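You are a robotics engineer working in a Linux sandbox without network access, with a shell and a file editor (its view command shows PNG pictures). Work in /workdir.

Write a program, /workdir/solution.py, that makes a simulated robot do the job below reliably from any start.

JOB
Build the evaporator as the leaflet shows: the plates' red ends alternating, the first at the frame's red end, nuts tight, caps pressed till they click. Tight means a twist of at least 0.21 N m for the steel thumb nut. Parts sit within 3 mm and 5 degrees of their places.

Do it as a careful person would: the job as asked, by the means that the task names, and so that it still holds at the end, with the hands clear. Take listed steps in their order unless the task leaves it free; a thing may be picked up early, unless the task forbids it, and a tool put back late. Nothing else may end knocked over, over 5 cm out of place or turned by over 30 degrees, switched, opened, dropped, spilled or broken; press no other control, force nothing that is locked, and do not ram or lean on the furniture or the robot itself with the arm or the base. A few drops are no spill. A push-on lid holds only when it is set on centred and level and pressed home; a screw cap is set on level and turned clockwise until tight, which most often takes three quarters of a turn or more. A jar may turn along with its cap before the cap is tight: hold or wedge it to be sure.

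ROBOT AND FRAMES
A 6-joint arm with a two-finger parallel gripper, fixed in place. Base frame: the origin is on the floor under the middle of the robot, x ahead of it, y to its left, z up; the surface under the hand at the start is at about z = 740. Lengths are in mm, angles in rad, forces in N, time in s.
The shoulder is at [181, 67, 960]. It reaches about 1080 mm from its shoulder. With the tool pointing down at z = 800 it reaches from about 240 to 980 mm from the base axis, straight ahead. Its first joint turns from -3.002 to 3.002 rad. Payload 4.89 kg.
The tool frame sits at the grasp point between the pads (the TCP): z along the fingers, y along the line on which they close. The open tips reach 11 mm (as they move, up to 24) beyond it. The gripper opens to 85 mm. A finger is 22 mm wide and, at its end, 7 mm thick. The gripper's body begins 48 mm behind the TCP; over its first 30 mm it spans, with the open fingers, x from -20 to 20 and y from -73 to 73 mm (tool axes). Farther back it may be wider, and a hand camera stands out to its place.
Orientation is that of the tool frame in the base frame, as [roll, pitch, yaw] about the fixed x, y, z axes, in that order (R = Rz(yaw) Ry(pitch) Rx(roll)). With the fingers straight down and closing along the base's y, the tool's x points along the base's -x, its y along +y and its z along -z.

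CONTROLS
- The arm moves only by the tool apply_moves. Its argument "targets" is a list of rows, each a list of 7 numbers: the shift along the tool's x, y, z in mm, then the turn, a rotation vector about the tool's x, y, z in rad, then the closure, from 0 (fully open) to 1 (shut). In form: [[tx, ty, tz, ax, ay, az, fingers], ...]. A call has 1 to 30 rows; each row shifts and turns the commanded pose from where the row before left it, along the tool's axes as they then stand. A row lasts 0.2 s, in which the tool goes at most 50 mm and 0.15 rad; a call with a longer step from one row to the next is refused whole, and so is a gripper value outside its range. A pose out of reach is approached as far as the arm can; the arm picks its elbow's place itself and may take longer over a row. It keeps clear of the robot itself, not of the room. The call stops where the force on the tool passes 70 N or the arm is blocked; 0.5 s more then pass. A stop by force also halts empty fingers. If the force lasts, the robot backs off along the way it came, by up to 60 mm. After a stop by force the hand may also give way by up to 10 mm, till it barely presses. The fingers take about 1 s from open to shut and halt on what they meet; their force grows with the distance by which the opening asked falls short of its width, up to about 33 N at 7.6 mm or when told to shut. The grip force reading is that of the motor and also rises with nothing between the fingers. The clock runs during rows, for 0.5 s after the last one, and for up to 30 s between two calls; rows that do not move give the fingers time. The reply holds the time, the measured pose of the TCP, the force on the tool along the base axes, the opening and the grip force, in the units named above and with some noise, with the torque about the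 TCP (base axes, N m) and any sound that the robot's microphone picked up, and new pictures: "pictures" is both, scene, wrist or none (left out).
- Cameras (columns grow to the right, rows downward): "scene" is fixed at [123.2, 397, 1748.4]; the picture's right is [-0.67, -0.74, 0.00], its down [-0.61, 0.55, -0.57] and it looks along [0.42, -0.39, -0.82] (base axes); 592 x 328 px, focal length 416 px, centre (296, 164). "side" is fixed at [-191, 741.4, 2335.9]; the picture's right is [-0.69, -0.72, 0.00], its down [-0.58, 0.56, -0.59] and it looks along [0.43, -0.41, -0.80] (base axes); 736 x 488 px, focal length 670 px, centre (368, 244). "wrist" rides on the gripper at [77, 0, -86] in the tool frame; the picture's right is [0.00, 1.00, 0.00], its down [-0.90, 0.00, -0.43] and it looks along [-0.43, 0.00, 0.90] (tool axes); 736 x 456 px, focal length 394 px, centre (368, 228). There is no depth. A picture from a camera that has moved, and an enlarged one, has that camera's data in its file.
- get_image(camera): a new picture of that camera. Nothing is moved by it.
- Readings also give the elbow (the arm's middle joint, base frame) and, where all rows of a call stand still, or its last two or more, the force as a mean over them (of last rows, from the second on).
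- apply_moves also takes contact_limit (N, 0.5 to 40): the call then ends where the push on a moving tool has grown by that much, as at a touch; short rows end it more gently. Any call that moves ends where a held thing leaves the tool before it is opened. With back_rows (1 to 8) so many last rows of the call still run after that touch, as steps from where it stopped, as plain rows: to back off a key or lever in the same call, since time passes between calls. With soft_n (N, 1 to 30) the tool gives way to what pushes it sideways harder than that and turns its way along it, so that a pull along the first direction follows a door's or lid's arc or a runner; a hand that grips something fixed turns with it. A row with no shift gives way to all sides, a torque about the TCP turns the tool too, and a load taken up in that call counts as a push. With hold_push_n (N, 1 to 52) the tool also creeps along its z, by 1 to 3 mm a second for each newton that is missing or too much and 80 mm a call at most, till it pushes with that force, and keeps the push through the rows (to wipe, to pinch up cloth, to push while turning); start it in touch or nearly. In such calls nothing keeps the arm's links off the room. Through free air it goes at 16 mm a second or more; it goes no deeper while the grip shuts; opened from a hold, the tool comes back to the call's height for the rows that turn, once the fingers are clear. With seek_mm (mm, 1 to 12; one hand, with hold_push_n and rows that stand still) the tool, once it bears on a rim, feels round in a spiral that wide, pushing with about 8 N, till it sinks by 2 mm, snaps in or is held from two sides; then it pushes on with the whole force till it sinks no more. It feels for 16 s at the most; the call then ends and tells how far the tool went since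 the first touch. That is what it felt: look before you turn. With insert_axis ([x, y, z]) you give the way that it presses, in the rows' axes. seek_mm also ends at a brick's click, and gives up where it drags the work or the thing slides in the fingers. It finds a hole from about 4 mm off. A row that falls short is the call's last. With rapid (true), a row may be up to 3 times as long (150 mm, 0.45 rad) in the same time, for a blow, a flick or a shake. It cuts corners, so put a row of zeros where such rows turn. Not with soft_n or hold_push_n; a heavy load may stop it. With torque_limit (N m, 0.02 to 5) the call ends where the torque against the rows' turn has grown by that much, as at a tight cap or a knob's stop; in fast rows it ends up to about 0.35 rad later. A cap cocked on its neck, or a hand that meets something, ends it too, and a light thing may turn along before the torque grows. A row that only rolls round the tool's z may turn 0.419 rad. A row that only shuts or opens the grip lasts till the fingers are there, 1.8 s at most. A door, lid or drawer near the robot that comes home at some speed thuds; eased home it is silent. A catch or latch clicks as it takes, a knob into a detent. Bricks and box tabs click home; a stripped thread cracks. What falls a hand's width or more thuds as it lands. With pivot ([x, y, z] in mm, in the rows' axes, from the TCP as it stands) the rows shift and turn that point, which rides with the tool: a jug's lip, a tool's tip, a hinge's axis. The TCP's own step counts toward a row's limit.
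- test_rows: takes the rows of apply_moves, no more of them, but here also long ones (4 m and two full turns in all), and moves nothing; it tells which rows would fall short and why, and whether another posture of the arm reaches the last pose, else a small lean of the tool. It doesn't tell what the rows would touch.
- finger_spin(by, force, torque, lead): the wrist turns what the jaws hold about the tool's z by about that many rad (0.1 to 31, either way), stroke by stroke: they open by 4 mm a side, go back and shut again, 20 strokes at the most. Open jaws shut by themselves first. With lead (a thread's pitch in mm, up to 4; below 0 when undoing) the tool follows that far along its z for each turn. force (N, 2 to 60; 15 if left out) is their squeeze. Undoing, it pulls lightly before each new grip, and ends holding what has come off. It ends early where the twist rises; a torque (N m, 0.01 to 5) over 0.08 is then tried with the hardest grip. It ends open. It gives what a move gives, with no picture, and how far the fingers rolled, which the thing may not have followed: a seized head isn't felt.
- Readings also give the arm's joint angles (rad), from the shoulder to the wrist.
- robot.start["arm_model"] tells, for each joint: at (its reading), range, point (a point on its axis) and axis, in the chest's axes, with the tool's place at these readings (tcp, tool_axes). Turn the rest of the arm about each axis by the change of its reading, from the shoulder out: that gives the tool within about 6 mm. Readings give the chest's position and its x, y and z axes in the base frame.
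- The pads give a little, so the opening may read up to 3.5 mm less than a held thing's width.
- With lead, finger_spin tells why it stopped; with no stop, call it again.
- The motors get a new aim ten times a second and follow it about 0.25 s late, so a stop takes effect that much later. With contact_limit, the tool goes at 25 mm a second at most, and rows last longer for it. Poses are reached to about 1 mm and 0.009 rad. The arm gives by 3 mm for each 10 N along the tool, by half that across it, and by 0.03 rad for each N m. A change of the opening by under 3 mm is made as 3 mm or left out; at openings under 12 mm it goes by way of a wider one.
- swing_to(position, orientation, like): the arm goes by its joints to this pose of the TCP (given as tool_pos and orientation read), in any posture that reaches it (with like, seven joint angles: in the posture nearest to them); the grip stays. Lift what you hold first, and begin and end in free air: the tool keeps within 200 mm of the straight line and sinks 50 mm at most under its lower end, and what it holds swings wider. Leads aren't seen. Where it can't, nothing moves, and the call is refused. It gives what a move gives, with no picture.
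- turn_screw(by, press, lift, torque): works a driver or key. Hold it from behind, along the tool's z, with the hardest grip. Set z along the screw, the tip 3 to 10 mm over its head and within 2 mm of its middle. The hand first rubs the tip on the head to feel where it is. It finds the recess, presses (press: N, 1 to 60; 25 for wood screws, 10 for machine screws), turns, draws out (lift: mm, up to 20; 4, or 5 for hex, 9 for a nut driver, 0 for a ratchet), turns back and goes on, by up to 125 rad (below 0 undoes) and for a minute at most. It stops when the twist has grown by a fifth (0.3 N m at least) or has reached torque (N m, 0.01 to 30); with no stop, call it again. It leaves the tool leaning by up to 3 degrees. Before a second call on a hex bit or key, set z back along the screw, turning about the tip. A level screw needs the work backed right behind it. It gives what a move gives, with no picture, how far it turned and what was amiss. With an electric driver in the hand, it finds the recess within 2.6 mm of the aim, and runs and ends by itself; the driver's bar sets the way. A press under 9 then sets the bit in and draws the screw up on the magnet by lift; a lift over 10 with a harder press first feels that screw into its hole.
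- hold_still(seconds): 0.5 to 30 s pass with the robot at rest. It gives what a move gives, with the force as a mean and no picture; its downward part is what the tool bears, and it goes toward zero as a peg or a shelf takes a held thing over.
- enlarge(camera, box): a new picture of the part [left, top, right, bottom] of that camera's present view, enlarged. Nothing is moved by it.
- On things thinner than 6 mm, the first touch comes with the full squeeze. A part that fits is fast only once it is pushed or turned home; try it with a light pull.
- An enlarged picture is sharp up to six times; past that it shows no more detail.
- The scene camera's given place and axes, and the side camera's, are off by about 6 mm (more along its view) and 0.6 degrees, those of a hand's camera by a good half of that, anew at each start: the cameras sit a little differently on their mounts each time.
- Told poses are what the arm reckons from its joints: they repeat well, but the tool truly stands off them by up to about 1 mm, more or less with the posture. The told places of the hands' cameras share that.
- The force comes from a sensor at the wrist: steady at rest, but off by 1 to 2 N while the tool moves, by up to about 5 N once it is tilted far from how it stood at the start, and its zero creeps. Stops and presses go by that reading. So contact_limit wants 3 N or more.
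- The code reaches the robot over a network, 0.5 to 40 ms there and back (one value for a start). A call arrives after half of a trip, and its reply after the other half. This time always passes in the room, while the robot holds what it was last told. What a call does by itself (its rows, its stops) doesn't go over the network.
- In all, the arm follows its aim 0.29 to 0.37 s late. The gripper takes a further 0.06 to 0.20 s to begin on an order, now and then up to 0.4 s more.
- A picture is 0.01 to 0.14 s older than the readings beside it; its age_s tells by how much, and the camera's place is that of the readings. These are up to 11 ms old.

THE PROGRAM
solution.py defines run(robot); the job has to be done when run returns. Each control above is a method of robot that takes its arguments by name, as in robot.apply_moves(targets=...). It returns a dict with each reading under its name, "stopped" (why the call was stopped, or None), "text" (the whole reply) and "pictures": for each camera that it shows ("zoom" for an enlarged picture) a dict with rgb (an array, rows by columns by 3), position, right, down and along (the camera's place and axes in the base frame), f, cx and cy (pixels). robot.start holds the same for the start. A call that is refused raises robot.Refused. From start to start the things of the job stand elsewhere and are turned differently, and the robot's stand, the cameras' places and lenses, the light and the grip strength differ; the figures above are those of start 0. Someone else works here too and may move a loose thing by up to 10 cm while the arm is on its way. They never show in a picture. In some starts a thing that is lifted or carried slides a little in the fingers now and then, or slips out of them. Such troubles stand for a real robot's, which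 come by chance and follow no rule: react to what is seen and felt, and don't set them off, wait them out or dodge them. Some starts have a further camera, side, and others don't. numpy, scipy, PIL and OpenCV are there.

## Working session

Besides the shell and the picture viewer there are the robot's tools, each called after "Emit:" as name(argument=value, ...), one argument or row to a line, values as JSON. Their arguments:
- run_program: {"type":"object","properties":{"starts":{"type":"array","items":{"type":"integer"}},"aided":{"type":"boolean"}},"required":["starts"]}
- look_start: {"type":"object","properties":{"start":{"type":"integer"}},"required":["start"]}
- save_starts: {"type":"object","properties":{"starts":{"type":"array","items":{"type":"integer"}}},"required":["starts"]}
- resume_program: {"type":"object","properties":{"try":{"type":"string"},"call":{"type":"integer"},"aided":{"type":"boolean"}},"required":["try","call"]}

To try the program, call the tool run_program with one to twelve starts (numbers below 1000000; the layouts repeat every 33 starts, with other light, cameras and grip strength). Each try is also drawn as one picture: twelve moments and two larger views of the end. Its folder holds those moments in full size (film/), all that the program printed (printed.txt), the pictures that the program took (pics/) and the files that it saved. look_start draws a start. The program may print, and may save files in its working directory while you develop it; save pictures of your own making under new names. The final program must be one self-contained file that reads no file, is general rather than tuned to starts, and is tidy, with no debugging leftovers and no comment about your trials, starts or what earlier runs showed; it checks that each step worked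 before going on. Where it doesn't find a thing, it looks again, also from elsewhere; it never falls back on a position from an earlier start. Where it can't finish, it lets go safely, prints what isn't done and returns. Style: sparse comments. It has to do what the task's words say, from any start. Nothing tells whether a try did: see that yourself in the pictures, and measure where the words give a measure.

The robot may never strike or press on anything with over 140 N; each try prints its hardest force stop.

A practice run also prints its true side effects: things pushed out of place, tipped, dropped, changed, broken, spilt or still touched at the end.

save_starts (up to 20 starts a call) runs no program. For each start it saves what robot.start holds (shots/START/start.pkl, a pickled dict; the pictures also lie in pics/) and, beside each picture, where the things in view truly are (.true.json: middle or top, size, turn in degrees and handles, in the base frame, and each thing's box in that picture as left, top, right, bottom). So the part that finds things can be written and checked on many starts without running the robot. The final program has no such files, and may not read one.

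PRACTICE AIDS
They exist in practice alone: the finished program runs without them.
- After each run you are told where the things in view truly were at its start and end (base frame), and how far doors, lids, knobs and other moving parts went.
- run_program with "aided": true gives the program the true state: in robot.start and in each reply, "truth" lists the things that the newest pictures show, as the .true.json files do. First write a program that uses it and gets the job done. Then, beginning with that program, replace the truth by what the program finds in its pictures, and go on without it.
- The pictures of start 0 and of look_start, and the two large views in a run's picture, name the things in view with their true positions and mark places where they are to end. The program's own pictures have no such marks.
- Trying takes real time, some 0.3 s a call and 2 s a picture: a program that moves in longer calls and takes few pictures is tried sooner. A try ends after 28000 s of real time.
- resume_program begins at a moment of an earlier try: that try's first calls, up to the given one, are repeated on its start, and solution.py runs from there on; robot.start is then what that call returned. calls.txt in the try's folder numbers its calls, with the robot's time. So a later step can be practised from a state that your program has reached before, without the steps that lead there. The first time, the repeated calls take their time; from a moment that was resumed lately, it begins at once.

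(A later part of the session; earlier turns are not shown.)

Emit:
run_program(
  starts=[119,120,121,122,123,124,125,126,127,128,129,130],
)

```text
start 119: the program ran to its end; ended at 1334 s after 860 calls; force stops 0; side effects: none; picture: runs/052_start119/film.png
truly, at the start (base frame, mm): evaporator frame middle [533.0, -597.0, 780.0], turned -133.0 degrees; channel plate middle [529.0, -235.0, 756.0], turned -132.0 degrees; channel plate middle [150.0, -638.0, 756.0], turned -125.0 degrees; channel plate middle [589.0, -292.0, 756.0], turned -133.0 degrees; channel plate middle [219.0, -685.0, 756.0], turned -126.0 degrees; channel plate middle [649.0, -349.0, 756.0], turned -132.0 degrees; channel plate middle [287.0, -731.0, 756.0], turned -125.0 degrees; channel plate middle [710.0, -406.0, 756.0], turned -133.0 degrees; channel plate middle [356.0, -778.0, 756.0], turned -126.0 degrees; blue pressure plate middle [379.0, -476.0, 756.0], turned -128.0 degrees; steel thumb nut middle [723.0, -160.0, 748.0], turned -113.0 degrees; steel thumb nut middle [758.0, -196.0, 748.0], turned -49.0 degrees; steel thumb nut middle [873.0, -425.0, 748.0], turned 52.0 degrees; steel thumb nut middle [829.0, -222.0, 748.0], turned 173.0 degrees; yellow port cap middle [46.0, -756.0, 749.0], turned -96.0 degrees; yellow port cap middle [106.0, -786.0, 749.0], turned -110.0 degrees
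truly, at the end (base frame, mm): evaporator frame middle [533.0, -597.0, 780.0], turned -133.0 degrees; channel plate middle [532.0, -597.0, 766.0], turned -133.0 degrees; channel plate middle [533.0, -597.0, 773.0], turned -133.0 degrees; channel plate middle [533.0, -597.0, 769.0], turned 47.0 degrees; channel plate middle [534.0, -597.0, 781.0], turned -133.0 degrees; channel plate middle [533.0, -598.0, 777.0], turned 47.0 degrees; channel plate middle [533.0, -598.0, 785.0], turned 47.0 degrees; channel plate middle [532.0, -598.0, 789.0], turned -133.0 degrees; channel plate middle [532.0, -598.0, 793.0], turned 47.0 degrees; blue pressure plate middle [533.0, -597.0, 810.0], turned -133.0 degrees; steel thumb nut middle [522.0, -542.0, 808.0], turned -146.0 degrees; steel thumb nut middle [544.0, -653.0, 808.0], turned -82.0 degrees; steel thumb nut middle [589.0, -604.0, 808.0], turned -29.0 degrees; steel thumb nut middle [477.0, -590.0, 808.0], turned 61.0 degrees; yellow port cap middle [477.0, -639.0, 820.0], turned -43.0 degrees; yellow port cap middle [496.0, -657.0, 820.0], turned -47.0 degrees
The evaporator is built.

start 120: the program ran to its end; ended at 1473 s after 952 calls; force stops 0; side effects: none; picture: runs/052_start120/film.png
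truly, at the start (base frame, mm): evaporator frame middle [539.0, -463.0, 780.0], turned -150.0 degrees; channel plate middle [579.0, -128.0, 756.0], turned -136.0 degrees; channel plate middle [215.0, -515.0, 756.0], turned -133.0 degrees; channel plate middle [635.0, -189.0, 756.0], turned -137.0 degrees; channel plate middle [277.0, -571.0, 756.0], turned -134.0 degrees; channel plate middle [692.0, -250.0, 756.0], turned -136.0 degrees; channel plate middle [338.0, -627.0, 756.0], turned -133.0 degrees; channel plate middle [748.0, -311.0, 756.0], turned -137.0 degrees; channel plate middle [400.0, -682.0, 756.0], turned -134.0 degrees; blue pressure plate middle [381.0, -344.0, 756.0], turned -138.0 degrees; steel thumb nut middle [725.0, 38.0, 748.0], turned 74.0 degrees; steel thumb nut middle [746.0, -83.0, 748.0], turned -15.0 degrees; steel thumb nut middle [842.0, -174.0, 748.0], turned -17.0 degrees; steel thumb nut middle [914.0, -167.0, 748.0], turned 74.0 degrees; yellow port cap middle [112.0, -610.0, 749.0], turned -79.0 degrees; yellow port cap middle [228.0, -749.0, 749.0], turned -47.0 degrees
truly, at the end (base frame, mm): evaporator frame middle [539.0, -463.0, 780.0], turned -150.0 degrees; channel plate middle [539.0, -463.0, 766.0], turned -149.0 degrees; channel plate middle [538.0, -463.0, 769.0], turned 31.0 degrees; channel plate middle [538.0, -464.0, 773.0], turned -150.0 degrees; channel plate middle [538.0, -464.0, 776.0], turned 30.0 degrees; channel plate middle [538.0, -463.0, 780.0], turned -150.0 degrees; channel plate middle [538.0, -463.0, 784.0], turned 30.0 degrees; channel plate middle [538.0, -464.0, 788.0], turned -150.0 degrees; channel plate middle [538.0, -463.0, 792.0], turned 30.0 degrees; blue pressure plate middle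 [538.0, -463.0, 810.0], turned 30.0 degrees; steel thumb nut middle [544.0, -407.0, 808.0], turned 15.0 degrees; steel thumb nut middle [534.0, -520.0, 808.0], turned -55.0 degrees; steel thumb nut middle [487.0, -440.0, 808.0], turned 108.0 degrees; steel thumb nut middle [590.0, -486.0, 808.0], turned -98.0 degrees; yellow port cap middle [472.0, -487.0, 820.0], turned -48.0 degrees; yellow port cap middle [485.0, -510.0, 820.0], turned -7.0 degrees
The evaporator is built.

start 121: the program ran to its end; ended at 1437 s after 946 calls; force stops 0; side effects: none; picture: runs/052_start121/film.png
truly, at the start (base frame, mm): evaporator frame middle [583.0, -529.0, 780.0], turned -138.0 degrees; channel plate middle [632.0, -197.0, 756.0], turned -123.0 degrees; channel plate middle [255.0, -552.0, 756.0], turned -135.0 degrees; channel plate middle [700.0, -243.0, 756.0], turned -124.0 degrees; channel plate middle [314.0, -610.0, 756.0], turned -136.0 degrees; channel plate middle [769.0, -290.0, 756.0], turned -123.0 degrees; channel plate middle [374.0, -668.0, 756.0], turned -135.0 degrees; channel plate middle [838.0, -337.0, 756.0], turned -124.0 degrees; channel plate middle [434.0, -725.0, 756.0], turned -136.0 degrees; blue pressure plate middle [477.0, -394.0, 756.0], turned 38.0 degrees; steel thumb nut middle [793.0, -24.0, 748.0], turned 42.0 degrees; steel thumb nut middle [741.0, -94.0, 748.0], turned -53.0 degrees; steel thumb nut middle [888.0, -117.0, 748.0], turned 78.0 degrees; steel thumb nut middle [984.0, -388.0, 748.0], turned 11.0 degrees; yellow port cap middle [132.0, -616.0, 749.0], turned -44.0 degrees; yellow port cap middle [129.0, -713.0, 749.0], turned 53.0 degrees
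truly, at the end (base frame, mm): evaporator frame middle [583.0, -529.0, 780.0], turned -138.0 degrees; channel plate middle [582.0, -528.0, 769.0], turned 42.0 degrees; channel plate middle [583.0, -529.0, 766.0], turned -138.0 degrees; channel plate middle [583.0, -529.0, 776.0], turned 42.0 degrees; channel plate middle [583.0, -528.0, 773.0], turned -138.0 degrees; channel plate middle [582.0, -529.0, 784.0], turned 43.0 degrees; channel plate middle [583.0, -528.0, 780.0], turned -138.0 degrees; channel plate middle [582.0, -529.0, 792.0], turned 42.0 degrees; channel plate middle [582.0, -529.0, 788.0], turned -137.0 degrees; blue pressure plate middle [583.0, -529.0, 810.0], turned 42.0 degrees; steel thumb nut middle [589.0, -585.0, 808.0], turned -6.0 degrees; steel thumb nut middle [576.0, -473.0, 808.0], turned -81.0 degrees; steel thumb nut middle [527.0, -517.0, 808.0], turned -99.0 degrees; steel thumb nut middle [638.0, -541.0, 808.0], turned 15.0 degrees; yellow port cap middle [523.0, -565.0, 820.0], turned -10.0 degrees; yellow port cap middle [541.0, -585.0, 820.0], turned 106.0 degrees
The evaporator is built.

start 122: the program ran to its end; ended at 1305 s after 911 calls; force stops 0; side effects: none; picture: runs/052_start122/film.png
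truly, at the start (base frame, mm): evaporator frame middle [460.0, -465.0, 780.0], turned -134.0 degrees; channel plate middle [522.0, -106.0, 756.0], turned -134.0 degrees; channel plate middle [127.0, -522.0, 756.0], turned -130.0 degrees; channel plate middle [581.0, -165.0, 756.0], turned -135.0 degrees; channel plate middle [191.0, -575.0, 756.0], turned -131.0 degrees; channel plate middle [640.0, -223.0, 756.0], turned -134.0 degrees; channel plate middle [256.0, -627.0, 756.0], turned -130.0 degrees; channel plate middle [698.0, -282.0, 756.0], turned -135.0 degrees; channel plate middle [320.0, -680.0, 756.0], turned -131.0 degrees; blue pressure plate middle [357.0, -322.0, 756.0], turned -141.0 degrees; steel thumb nut middle [677.0, -14.0, 748.0], turned -56.0 degrees; steel thumb nut middle [726.0, -54.0, 748.0], turned -91.0 degrees; steel thumb nut middle [806.0, -116.0, 748.0], turned 49.0 degrees; steel thumb nut middle [916.0, -313.0, 748.0], turned 63.0 degrees; yellow port cap middle [-61.0, -683.0, 749.0], turned -169.0 degrees; yellow port cap middle [36.0, -767.0, 749.0], turned -22.0 degrees
truly, at the end (base frame, mm): evaporator frame middle [460.0, -465.0, 780.0], turned -134.0 degrees; channel plate middle [460.0, -465.0, 766.0], turned -134.0 degrees; channel plate middle [460.0, -465.0, 769.0], turned 46.0 degrees; channel plate middle [460.0, -465.0, 773.0], turned -134.0 degrees; channel plate middle [460.0, -465.0, 777.0], turned 46.0 degrees; channel plate middle [460.0, -465.0, 781.0], turned -134.0 degrees; channel plate middle [460.0, -464.0, 784.0], turned 46.0 degrees; channel plate middle [460.0, -465.0, 788.0], turned -134.0 degrees; channel plate middle [460.0, -465.0, 792.0], turned 46.0 degrees; blue pressure plate middle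 [460.0, -465.0, 810.0], turned -134.0 degrees; steel thumb nut middle [450.0, -409.0, 808.0], turned -97.0 degrees; steel thumb nut middle [470.0, -521.0, 808.0], turned -130.0 degrees; steel thumb nut middle [404.0, -457.0, 808.0], turned -164.0 degrees; steel thumb nut middle [516.0, -473.0, 808.0], turned 39.0 degrees; yellow port cap middle [422.0, -524.0, 820.0], turned -98.0 degrees; yellow port cap middle [498.0, -406.0, 820.0], turned 46.0 degrees
The evaporator is built.

start 123: the program ran to its end; ended at 1294 s after 893 calls; force stops 0; side effects: none; picture: runs/052_start123/film.png
truly, at the start (base frame, mm): evaporator frame middle [600.0, -537.0, 780.0], turned -132.0 degrees; channel plate middle [649.0, -205.0, 756.0], turned -122.0 degrees; channel plate middle [272.0, -565.0, 756.0], turned -140.0 degrees; channel plate middle [719.0, -250.0, 756.0], turned -123.0 degrees; channel plate middle [326.0, -627.0, 756.0], turned -141.0 degrees; channel plate middle [788.0, -296.0, 756.0], turned -122.0 degrees; channel plate middle [381.0, -690.0, 756.0], turned -140.0 degrees; channel plate middle [858.0, -341.0, 756.0], turned -123.0 degrees; channel plate middle [435.0, -753.0, 756.0], turned -141.0 degrees; blue pressure plate middle [453.0, -419.0, 756.0], turned -129.0 degrees; steel thumb nut middle [837.0, -117.0, 748.0], turned 140.0 degrees; steel thumb nut middle [897.0, -152.0, 748.0], turned -161.0 degrees; steel thumb nut middle [990.0, -225.0, 748.0], turned -15.0 degrees; steel thumb nut middle [1040.0, -346.0, 748.0], turned -36.0 degrees; yellow port cap middle [209.0, -833.0, 749.0], turned 59.0 degrees; yellow port cap middle [304.0, -852.0, 749.0], turned -159.0 degrees
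truly, at the end (base frame, mm): evaporator frame middle [600.0, -537.0, 780.0], turned -132.0 degrees; channel plate middle [601.0, -537.0, 770.0], turned 48.0 degrees; channel plate middle [599.0, -538.0, 766.0], turned -132.0 degrees; channel plate middle [599.0, -538.0, 777.0], turned 48.0 degrees; channel plate middle [600.0, -538.0, 773.0], turned -132.0 degrees; channel plate middle [599.0, -537.0, 785.0], turned 48.0 degrees; channel plate middle [600.0, -538.0, 781.0], turned -132.0 degrees; channel plate middle [599.0, -537.0, 793.0], turned 47.0 degrees; channel plate middle [599.0, -537.0, 789.0], turned -132.0 degrees; blue pressure plate middle [599.0, -538.0, 811.0], turned -132.0 degrees; steel thumb nut middle [588.0, -482.0, 808.0], turned 97.0 degrees; steel thumb nut middle [612.0, -593.0, 808.0], turned 163.0 degrees; steel thumb nut middle [544.0, -531.0, 808.0], turned -49.0 degrees; steel thumb nut middle [656.0, -544.0, 808.0], turned 41.0 degrees; yellow port cap middle [563.0, -598.0, 820.0], turned 117.0 degrees; yellow port cap middle [636.0, -478.0, 820.0], turned -109.0 degrees
The evaporator is built.

start 124: the program ran to its end; ended at 1232 s after 851 calls; force stops 0; side effects: none; picture: runs/052_start124/film.png
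truly, at the start (base frame, mm): evaporator frame middle [475.0, -538.0, 780.0], turned -145.0 degrees; channel plate middle [501.0, -191.0, 756.0], turned -129.0 degrees; channel plate middle [148.0, -580.0, 756.0], turned -136.0 degrees; channel plate middle [564.0, -245.0, 756.0], turned -130.0 degrees; channel plate middle [207.0, -639.0, 756.0], turned -137.0 degrees; channel plate middle [627.0, -299.0, 756.0], turned -129.0 degrees; channel plate middle [266.0, -697.0, 756.0], turned -136.0 degrees; channel plate middle [690.0, -354.0, 756.0], turned -130.0 degrees; channel plate middle [325.0, -756.0, 756.0], turned -137.0 degrees; blue pressure plate middle [324.0, -422.0, 756.0], turned -148.0 degrees; steel thumb nut middle [610.0, -82.0, 748.0], turned -111.0 degrees; steel thumb nut middle [662.0, -152.0, 748.0], turned -134.0 degrees; steel thumb nut middle [784.0, -130.0, 748.0], turned 32.0 degrees; steel thumb nut middle [787.0, -229.0, 748.0], turned 3.0 degrees; yellow port cap middle [103.0, -729.0, 749.0], turned -54.0 degrees; yellow port cap middle [192.0, -860.0, 749.0], turned -83.0 degrees
truly, at the end (base frame, mm): evaporator frame middle [475.0, -537.0, 780.0], turned -145.0 degrees; channel plate middle [475.0, -537.0, 766.0], turned -144.0 degrees; channel plate middle [474.0, -537.0, 773.0], turned -145.0 degrees; channel plate middle [474.0, -538.0, 769.0], turned 35.0 degrees; channel plate middle [474.0, -537.0, 781.0], turned -145.0 degrees; channel plate middle [475.0, -537.0, 777.0], turned 36.0 degrees; channel plate middle [475.0, -537.0, 788.0], turned -145.0 degrees; channel plate middle [475.0, -537.0, 784.0], turned 35.0 degrees; channel plate middle [475.0, -537.0, 792.0], turned 35.0 degrees; blue pressure plate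 middle [475.0, -538.0, 810.0], turned -144.0 degrees; steel thumb nut middle [475.0, -481.0, 808.0], turned -145.0 degrees; steel thumb nut middle [475.0, -594.0, 808.0], turned -170.0 degrees; steel thumb nut middle [421.0, -519.0, 808.0], turned -111.0 degrees; steel thumb nut middle [529.0, -556.0, 808.0], turned -125.0 degrees; yellow port cap middle [411.0, -567.0, 820.0], turned -29.0 degrees; yellow port cap middle [523.0, -486.0, 820.0], turned -32.0 degrees
The evaporator is built.

start 125: the program ran to its end; ended at 1365 s after 906 calls; force stops 0; side effects: none; picture: runs/052_start125/film.png
truly, at the start (base frame, mm): evaporator frame middle [676.0, -525.0, 780.0], turned -139.0 degrees; channel plate middle [691.0, -187.0, 756.0], turned -131.0 degrees; channel plate middle [337.0, -535.0, 756.0], turned -137.0 degrees; channel plate middle [752.0, -243.0, 756.0], turned -132.0 degrees; channel plate middle [395.0, -595.0, 756.0], turned -138.0 degrees; channel plate middle [814.0, -299.0, 756.0], turned -131.0 degrees; channel plate middle [452.0, -655.0, 756.0], turned -137.0 degrees; channel plate middle [875.0, -355.0, 756.0], turned -132.0 degrees; channel plate middle [510.0, -715.0, 756.0], turned -138.0 degrees; blue pressure plate middle [577.0, -402.0, 756.0], turned -133.0 degrees; steel thumb nut middle [844.0, -122.0, 748.0], turned -11.0 degrees; steel thumb nut middle [952.0, -96.0, 748.0], turned 69.0 degrees; steel thumb nut middle [902.0, -164.0, 748.0], turned -161.0 degrees; steel thumb nut middle [981.0, -256.0, 748.0], turned -145.0 degrees; yellow port cap middle [159.0, -685.0, 749.0], turned -165.0 degrees; yellow port cap middle [276.0, -682.0, 749.0], turned 173.0 degrees
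truly, at the end (base frame, mm): evaporator frame middle [676.0, -525.0, 780.0], turned -139.0 degrees; channel plate middle [676.0, -525.0, 769.0], turned 41.0 degrees; channel plate middle [675.0, -525.0, 766.0], turned -139.0 degrees; channel plate middle [675.0, -524.0, 776.0], turned 41.0 degrees; channel plate middle [675.0, -524.0, 773.0], turned -139.0 degrees; channel plate middle [676.0, -524.0, 784.0], turned 41.0 degrees; channel plate middle [676.0, -525.0, 780.0], turned -139.0 degrees; channel plate middle [676.0, -524.0, 792.0], turned 41.0 degrees; channel plate middle [676.0, -525.0, 788.0], turned -139.0 degrees; blue pressure plate middle [676.0, -525.0, 810.0], turned -139.0 degrees; steel thumb nut middle [670.0, -468.0, 808.0], turned -41.0 degrees; steel thumb nut middle [620.0, -512.0, 808.0], turned -149.0 degrees; steel thumb nut middle [681.0, -581.0, 808.0], turned 167.0 degrees; steel thumb nut middle [731.0, -537.0, 808.0], turned 24.0 degrees; yellow port cap middle [615.0, -560.0, 820.0], turned -132.0 degrees; yellow port cap middle [633.0, -581.0, 820.0], turned -147.0 degrees
The evaporator is built.

start 126: the program ran to its end; ended at 1262 s after 842 calls; force stops 0; side effects: none; picture: runs/052_start126/film.png
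truly, at the start (base frame, mm): evaporator frame middle [427.0, -498.0, 780.0], turned -131.0 degrees; channel plate middle [499.0, -181.0, 756.0], turned -135.0 degrees; channel plate middle [116.0, -551.0, 756.0], turned -136.0 degrees; channel plate middle [556.0, -242.0, 756.0], turned -136.0 degrees; channel plate middle [174.0, -610.0, 756.0], turned -137.0 degrees; channel plate middle [612.0, -302.0, 756.0], turned -135.0 degrees; channel plate middle [233.0, -669.0, 756.0], turned -136.0 degrees; channel plate middle [669.0, -363.0, 756.0], turned -136.0 degrees; channel plate middle [291.0, -728.0, 756.0], turned -137.0 degrees; blue pressure plate middle [290.0, -402.0, 756.0], turned -136.0 degrees; steel thumb nut middle [678.0, -167.0, 748.0], turned -110.0 degrees; steel thumb nut middle [662.0, -89.0, 748.0], turned 42.0 degrees; steel thumb nut middle [737.0, -90.0, 748.0], turned -155.0 degrees; steel thumb nut middle [810.0, -145.0, 748.0], turned 40.0 degrees; yellow port cap middle [54.0, -701.0, 749.0], turned 104.0 degrees; yellow port cap middle [-29.0, -713.0, 749.0], turned 38.0 degrees
truly, at the end (base frame, mm): evaporator frame middle [426.0, -497.0, 780.0], turned -132.0 degrees; channel plate middle [426.0, -497.0, 766.0], turned -132.0 degrees; channel plate middle [427.0, -497.0, 773.0], turned -131.0 degrees; channel plate middle [427.0, -496.0, 769.0], turned 48.0 degrees; channel plate middle [426.0, -498.0, 777.0], turned 48.0 degrees; channel plate middle [426.0, -498.0, 781.0], turned -131.0 degrees; channel plate middle [426.0, -498.0, 785.0], turned 49.0 degrees; channel plate middle [426.0, -498.0, 789.0], turned -132.0 degrees; channel plate middle [426.0, -498.0, 792.0], turned 49.0 degrees; blue pressure plate middle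 [427.0, -497.0, 810.0], turned -131.0 degrees; steel thumb nut middle [439.0, -552.0, 808.0], turned -131.0 degrees; steel thumb nut middle [414.0, -442.0, 808.0], turned 12.0 degrees; steel thumb nut middle [370.0, -491.0, 808.0], turned 12.0 degrees; steel thumb nut middle [483.0, -503.0, 808.0], turned -1.0 degrees; yellow port cap middle [371.0, -539.0, 820.0], turned 153.0 degrees; yellow port cap middle [391.0, -557.0, 820.0], turned 107.0 degrees
The evaporator is built.

start 127: the program ran to its end; ended at 1292 s after 849 calls; force stops 0; side effects: none; picture: runs/052_start127/film.png
truly, at the start (base frame, mm): evaporator frame middle [556.0, -556.0, 780.0], turned -135.0 degrees; channel plate middle [601.0, -248.0, 756.0], turned -134.0 degrees; channel plate middle [255.0, -615.0, 756.0], turned -136.0 degrees; channel plate middle [660.0, -307.0, 756.0], turned -135.0 degrees; channel plate middle [313.0, -674.0, 756.0], turned -137.0 degrees; channel plate middle [718.0, -367.0, 756.0], turned -134.0 degrees; channel plate middle [372.0, -733.0, 756.0], turned -136.0 degrees; channel plate middle [776.0, -426.0, 756.0], turned -135.0 degrees; channel plate middle [431.0, -791.0, 756.0], turned -137.0 degrees; blue pressure plate middle [433.0, -472.0, 756.0], turned -137.0 degrees; steel thumb nut middle [846.0, -279.0, 748.0], turned -48.0 degrees; steel thumb nut middle [784.0, -195.0, 748.0], turned -164.0 degrees; steel thumb nut middle [862.0, -185.0, 748.0], turned 127.0 degrees; steel thumb nut middle [992.0, -400.0, 748.0], turned -32.0 degrees; yellow port cap middle [187.0, -738.0, 749.0], turned 83.0 degrees; yellow port cap middle [119.0, -754.0, 749.0], turned -108.0 degrees
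truly, at the end (base frame, mm): evaporator frame middle [556.0, -556.0, 780.0], turned -135.0 degrees; channel plate middle [555.0, -555.0, 766.0], turned -135.0 degrees; channel plate middle [556.0, -556.0, 769.0], turned 45.0 degrees; channel plate middle [556.0, -556.0, 773.0], turned -135.0 degrees; channel plate middle [555.0, -556.0, 777.0], turned 45.0 degrees; channel plate middle [556.0, -556.0, 781.0], turned -135.0 degrees; channel plate middle [556.0, -555.0, 785.0], turned 45.0 degrees; channel plate middle [556.0, -555.0, 789.0], turned -135.0 degrees; channel plate middle [555.0, -556.0, 793.0], turned 45.0 degrees; blue pressure plate middle [555.0, -556.0, 810.0], turned -135.0 degrees; steel thumb nut middle [500.0, -546.0, 808.0], turned -84.0 degrees; steel thumb nut middle [547.0, -500.0, 808.0], turned 160.0 degrees; steel thumb nut middle [564.0, -612.0, 808.0], turned 89.0 degrees; steel thumb nut middle [611.0, -565.0, 808.0], turned -59.0 degrees; yellow port cap middle [496.0, -595.0, 820.0], turned 112.0 degrees; yellow port cap middle [516.0, -615.0, 820.0], turned -58.0 degrees
The evaporator is built.

start 128: the program ran to its end; ended at 1297 s after 893 calls; force stops 0; side effects: none; picture: runs/052_start128/film.png
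truly, at the start (base frame, mm): evaporator frame middle [390.0, -535.0, 780.0], turned -151.0 degrees; channel plate middle [424.0, -190.0, 756.0], turned -131.0 degrees; channel plate middle [61.0, -607.0, 756.0], turned -134.0 degrees; channel plate middle [485.0, -246.0, 756.0], turned -132.0 degrees; channel plate middle [122.0, -664.0, 756.0], turned -135.0 degrees; channel plate middle [546.0, -302.0, 756.0], turned -131.0 degrees; channel plate middle [183.0, -720.0, 756.0], turned -134.0 degrees; channel plate middle [608.0, -358.0, 756.0], turned -132.0 degrees; channel plate middle [243.0, -777.0, 756.0], turned -135.0 degrees; blue pressure plate middle [285.0, -395.0, 756.0], turned -138.0 degrees; steel thumb nut middle [562.0, -112.0, 748.0], turned 132.0 degrees; steel thumb nut middle [637.0, -197.0, 748.0], turned -4.0 degrees; steel thumb nut middle [746.0, -206.0, 748.0], turned -154.0 degrees; steel thumb nut middle [783.0, -461.0, 748.0], turned 71.0 degrees; yellow port cap middle [52.0, -823.0, 749.0], turned -129.0 degrees; yellow port cap middle [23.0, -790.0, 749.0], turned -106.0 degrees
truly, at the end (base frame, mm): evaporator frame middle [390.0, -535.0, 780.0], turned -151.0 degrees; channel plate middle [391.0, -535.0, 766.0], turned -151.0 degrees; channel plate middle [390.0, -535.0, 777.0], turned 29.0 degrees; channel plate middle [390.0, -535.0, 769.0], turned 29.0 degrees; channel plate middle [390.0, -536.0, 785.0], turned 29.0 degrees; channel plate middle [390.0, -535.0, 773.0], turned -151.0 degrees; channel plate middle [391.0, -535.0, 789.0], turned -151.0 degrees; channel plate middle [391.0, -535.0, 781.0], turned -151.0 degrees; channel plate middle [390.0, -535.0, 793.0], turned 29.0 degrees; blue pressure plate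 middle [390.0, -536.0, 811.0], turned -151.0 degrees; steel thumb nut middle [397.0, -479.0, 808.0], turned 92.0 degrees; steel thumb nut middle [383.0, -591.0, 808.0], turned -43.0 degrees; steel thumb nut middle [339.0, -510.0, 808.0], turned 135.0 degrees; steel thumb nut middle [441.0, -559.0, 808.0], turned 85.0 degrees; yellow port cap middle [336.0, -581.0, 820.0], turned -79.0 degrees; yellow port cap middle [323.0, -557.0, 820.0], turned -87.0 degrees
The evaporator is built.

start 129: the program ran to its end; ended at 1482 s after 989 calls; force stops 0; side effects: none; picture: runs/052_start129/film.png
truly, at the start (base frame, mm): evaporator frame middle [603.0, -524.0, 780.0], turned -137.0 degrees; channel plate middle [630.0, -195.0, 756.0], turned -134.0 degrees; channel plate middle [297.0, -543.0, 756.0], turned -140.0 degrees; channel plate middle [689.0, -255.0, 756.0], turned -135.0 degrees; channel plate middle [351.0, -606.0, 756.0], turned -141.0 degrees; channel plate middle [747.0, -314.0, 756.0], turned -134.0 degrees; channel plate middle [406.0, -668.0, 756.0], turned -140.0 degrees; channel plate middle [805.0, -373.0, 756.0], turned -135.0 degrees; channel plate middle [460.0, -731.0, 756.0], turned -141.0 degrees; blue pressure plate middle [477.0, -381.0, 756.0], turned -134.0 degrees; steel thumb nut middle [721.0, -88.0, 748.0], turned -110.0 degrees; steel thumb nut middle [806.0, -131.0, 748.0], turned -101.0 degrees; steel thumb nut middle [923.0, -295.0, 748.0], turned 82.0 degrees; steel thumb nut middle [1006.0, -391.0, 748.0], turned -144.0 degrees; yellow port cap middle [155.0, -658.0, 749.0], turned -98.0 degrees; yellow port cap middle [207.0, -707.0, 749.0], turned 43.0 degrees
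truly, at the end (base frame, mm): evaporator frame middle [603.0, -525.0, 780.0], turned -137.0 degrees; channel plate middle [603.0, -525.0, 769.0], turned 43.0 degrees; channel plate middle [603.0, -525.0, 766.0], turned -137.0 degrees; channel plate middle [603.0, -525.0, 776.0], turned 43.0 degrees; channel plate middle [603.0, -525.0, 773.0], turned -137.0 degrees; channel plate middle [603.0, -524.0, 784.0], turned 43.0 degrees; channel plate middle [603.0, -525.0, 780.0], turned -137.0 degrees; channel plate middle [604.0, -524.0, 792.0], turned 43.0 degrees; channel plate middle [603.0, -525.0, 788.0], turned -137.0 degrees; blue pressure plate middle [603.0, -525.0, 810.0], turned -137.0 degrees; steel thumb nut middle [596.0, -468.0, 808.0], turned -137.0 degrees; steel thumb nut middle [610.0, -581.0, 808.0], turned -138.0 degrees; steel thumb nut middle [548.0, -513.0, 808.0], turned -115.0 degrees; steel thumb nut middle [659.0, -536.0, 808.0], turned -178.0 degrees; yellow port cap middle [543.0, -562.0, 820.0], turned -67.0 degrees; yellow port cap middle [561.0, -582.0, 820.0], turned 86.0 degrees
The evaporator is built.

start 130: the program ran to its end; ended at 1520 s after 987 calls; force stops 0; side effects: none; picture: runs/052_start130/film.png
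truly, at the start (base frame, mm): evaporator frame middle [460.0, -450.0, 780.0], turned 50.0 degrees; channel plate middle [529.0, -142.0, 756.0], turned -134.0 degrees; channel plate middle [142.0, -548.0, 756.0], turned -125.0 degrees; channel plate middle [587.0, -201.0, 756.0], turned -135.0 degrees; channel plate middle [211.0, -593.0, 756.0], turned -126.0 degrees; channel plate middle [645.0, -261.0, 756.0], turned -134.0 degrees; channel plate middle [280.0, -639.0, 756.0], turned -125.0 degrees; channel plate middle [703.0, -320.0, 756.0], turned -135.0 degrees; channel plate middle [349.0, -685.0, 756.0], turned -126.0 degrees; blue pressure plate middle [363.0, -320.0, 756.0], turned -138.0 degrees; steel thumb nut middle [630.0, 6.0, 748.0], turned 145.0 degrees; steel thumb nut middle [817.0, -108.0, 748.0], turned 9.0 degrees; steel thumb nut middle [678.0, -72.0, 748.0], turned 156.0 degrees; steel thumb nut middle [781.0, -189.0, 748.0], turned 147.0 degrees; yellow port cap middle [85.0, -716.0, 749.0], turned 151.0 degrees; yellow port cap middle [48.0, -658.0, 749.0], turned -72.0 degrees
truly, at the end (base frame, mm): evaporator frame middle [460.0, -449.0, 780.0], turned 50.0 degrees; channel plate middle [460.0, -449.0, 766.0], turned 50.0 degrees; channel plate middle [460.0, -449.0, 769.0], turned -130.0 degrees; channel plate middle [460.0, -449.0, 773.0], turned 50.0 degrees; channel plate middle [460.0, -449.0, 776.0], turned -130.0 degrees; channel plate middle [461.0, -449.0, 780.0], turned 50.0 degrees; channel plate middle [460.0, -449.0, 784.0], turned -130.0 degrees; channel plate middle [460.0, -449.0, 788.0], turned 50.0 degrees; channel plate middle [461.0, -449.0, 792.0], turned -130.0 degrees; blue pressure plate middle [460.0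, -449.0, 810.0], turned -130.0 degrees; steel thumb nut middle [474.0, -504.0, 808.0], turned 105.0 degrees; steel thumb nut middle [404.0, -445.0, 808.0], turned 140.0 degrees; steel thumb nut middle [446.0, -395.0, 808.0], turned 127.0 degrees; steel thumb nut middle [516.0, -454.0, 808.0], turned -18.0 degrees; yellow port cap middle [494.0, -388.0, 820.0], turned -149.0 degrees; yellow port cap middle [515.0, -405.0, 820.0], turned -21.0 degrees
The evaporator is built.
```

```bash
cd /workdir && ls runs/052_start119 && head -c 1500 runs/052_start119/calls.txt && echo ... && tail -n 12 runs/052_start119/calls.txt | cut -c1-400; for d in runs/052_start*; do echo $d $(grep -ciE "snap|click" $d/calls.txt) $(grep -ciE "thud" $d/calls.txt) $(grep -ciE "left|slip|lost" $d/calls.txt); done
```

```text
calls.txt
film
film.png
pics
printed.txt
solution.py
1 1.9 s apply_moves
2 4.7 s apply_moves
3 4.7 s get_image
4 7.0 s apply_moves
5 7.0 s get_image
6 9.4 s apply_moves
7 9.4 s get_image
8 11.7 s apply_moves
9 11.7 s get_image
10 14.1 s apply_moves
11 14.2 s get_image
12 16.6 s apply_moves
13 16.6 s get_image
14 19.0 s apply_moves
15 19.1 s get_image
16 22.2 s apply_moves
17 22.2 s get_image
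18 24.1 s apply_moves
19 24.1 s get_image
20 26.3 s apply_moves
21 26.3 s get_image
22 29.6 s apply_moves
23 29.6 s get_image
24 31.0 s apply_moves
25 31.1 s get_image
26 34.3 s apply_moves
27 34.3 s get_image
28 37.5 s apply_moves
29 37.6 s get_image
30 39.0 s apply_moves
31 39.0 s get_image
32 50.1 s apply_moves
33 50.1 s get_image
34 51.6 s apply_moves
35 53.0 s apply_moves
36 54.1 s apply_moves
37 54.1 s get_image
38 57.0 s apply_moves
39 58.1 s apply_moves
40 58.1 s get_image
41 60.5 s apply_moves
42 60.5 s get_image
43 62.5 s apply_moves
44 64.7 s apply_moves
45 64.7 s get_image
46 66.7 s apply_moves
47 69.2 s apply_moves
48 70.4 s apply_moves
49 71.5 s apply_moves
50 72.6 s apply_moves
51 73.7 s apply_moves
52 74.9 s apply_moves
53 79.1 s apply_moves
54 80.5 s apply_moves
55 82.2 s apply_moves
56 82.2 s get_image
57 84.7 s apply_moves
58 84.7 s get_image
59 86.3 s apply_moves
60 87.7 s apply_moves
61 87.7 s get_image
62 90.5 s apply_moves
63 90.6 s get_image
64 92.2 s apply_moves
65 92.2 s get_image
66 94.2 s apply_moves
67 99.6 s apply_moves
68 99.6 s get_image
69 101.5 s apply_moves
70 104.0 s apply_moves
71 105.1 s apply_moves
72 ...
849 1317.2 s apply_moves
850 1318.9 s apply_moves
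851 1320.0 s apply_moves
852 1321.2 s apply_moves
853 1323.2 s apply_moves
854 1326.5 s apply_moves
855 1328.4 s apply_moves
856 1329.7 s apply_moves
857 1329.8 s get_image
858 1331.4 s apply_moves
859 1332.5 s apply_moves
860 1333.8 s apply_moves
runs/052_start119 0 0 0
runs/052_start120 0 0 0
runs/052_start121 0 0 0
runs/052_start122 0 0 0
runs/052_start123 0 0 0
runs/052_start124 0 0 0
runs/052_start125 0 0 0
runs/052_start126 0 0 0
runs/052_start127 0 0 0
runs/052_start128 0 0 0
runs/052_start129 0 0 0
runs/052_start130 0 0 0
```

View /workdir/runs/052_start130/film.png

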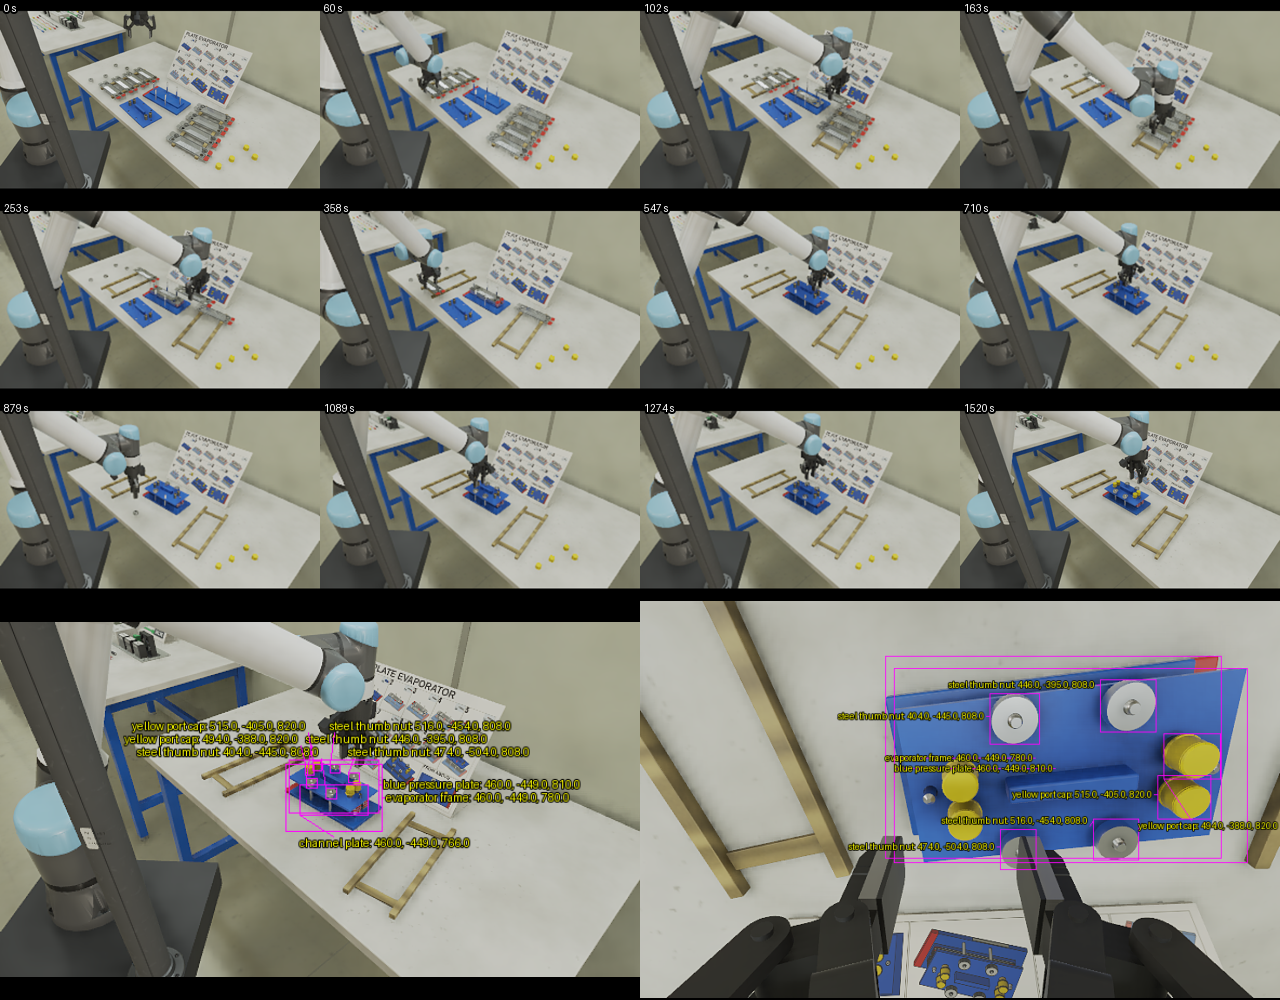

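```bash
cd /workdir && ls runs/052_start119/film; ls runs/052_start119/pics | head -6; ls runs/052_start119/pics | tail -4; f=$(ls runs/052_start119/pics/*.json | tail -1); cat $f; echo; grep -nE "^(TIGHT|HOLDING)|HOLDING =|TIGHT," solution.py; cmp solution.py runs/052_start119/solution.py && echo identical
python - <<'E'
from PIL import Image, ImageDraw
W=Image.new('RGB',(4*480,3*300))
for i,s in enumerate(range(119,131)):
    im=Image.open(f'/workdir/runs/052_start{s}/film.png').convert('RGB').crop((640,600,1280,1000)).resize((480,300))
    ImageDraw.Draw(im).text((4,4),str(s),fill=(255,0,0))
    W.paste(im,((i%4)*480,(i//4)*300))
W.save('/tmp/ends052.png')
E
```

```text
00_0s.png
01_50s.png
02_100s.png
03_141s.png
04_222s.png
05_309s.png
06_475s.png
07_654s.png
08_806s.png
09_942s.png
10_1159s.png
11_1334s.png
000_scene.json
000_scene.png
000_side.json
000_side.png
000_wrist.json
000_wrist.png
909_wrist.json
909_wrist.png
918_wrist.json
918_wrist.png
{"position": [572.5, -546.1, 984.3], "right": [0.5034, 0.8641, -0.0003], "down": [0.8629, -0.5026, -0.0525], "along": [-0.0455, 0.0262, -0.9986], "f": 393.6, "cx": 368.0, "cy": 228.0, "age_s": 0.033}
716:TIGHT, HOLDING = 0.42, 0.25
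identical
```

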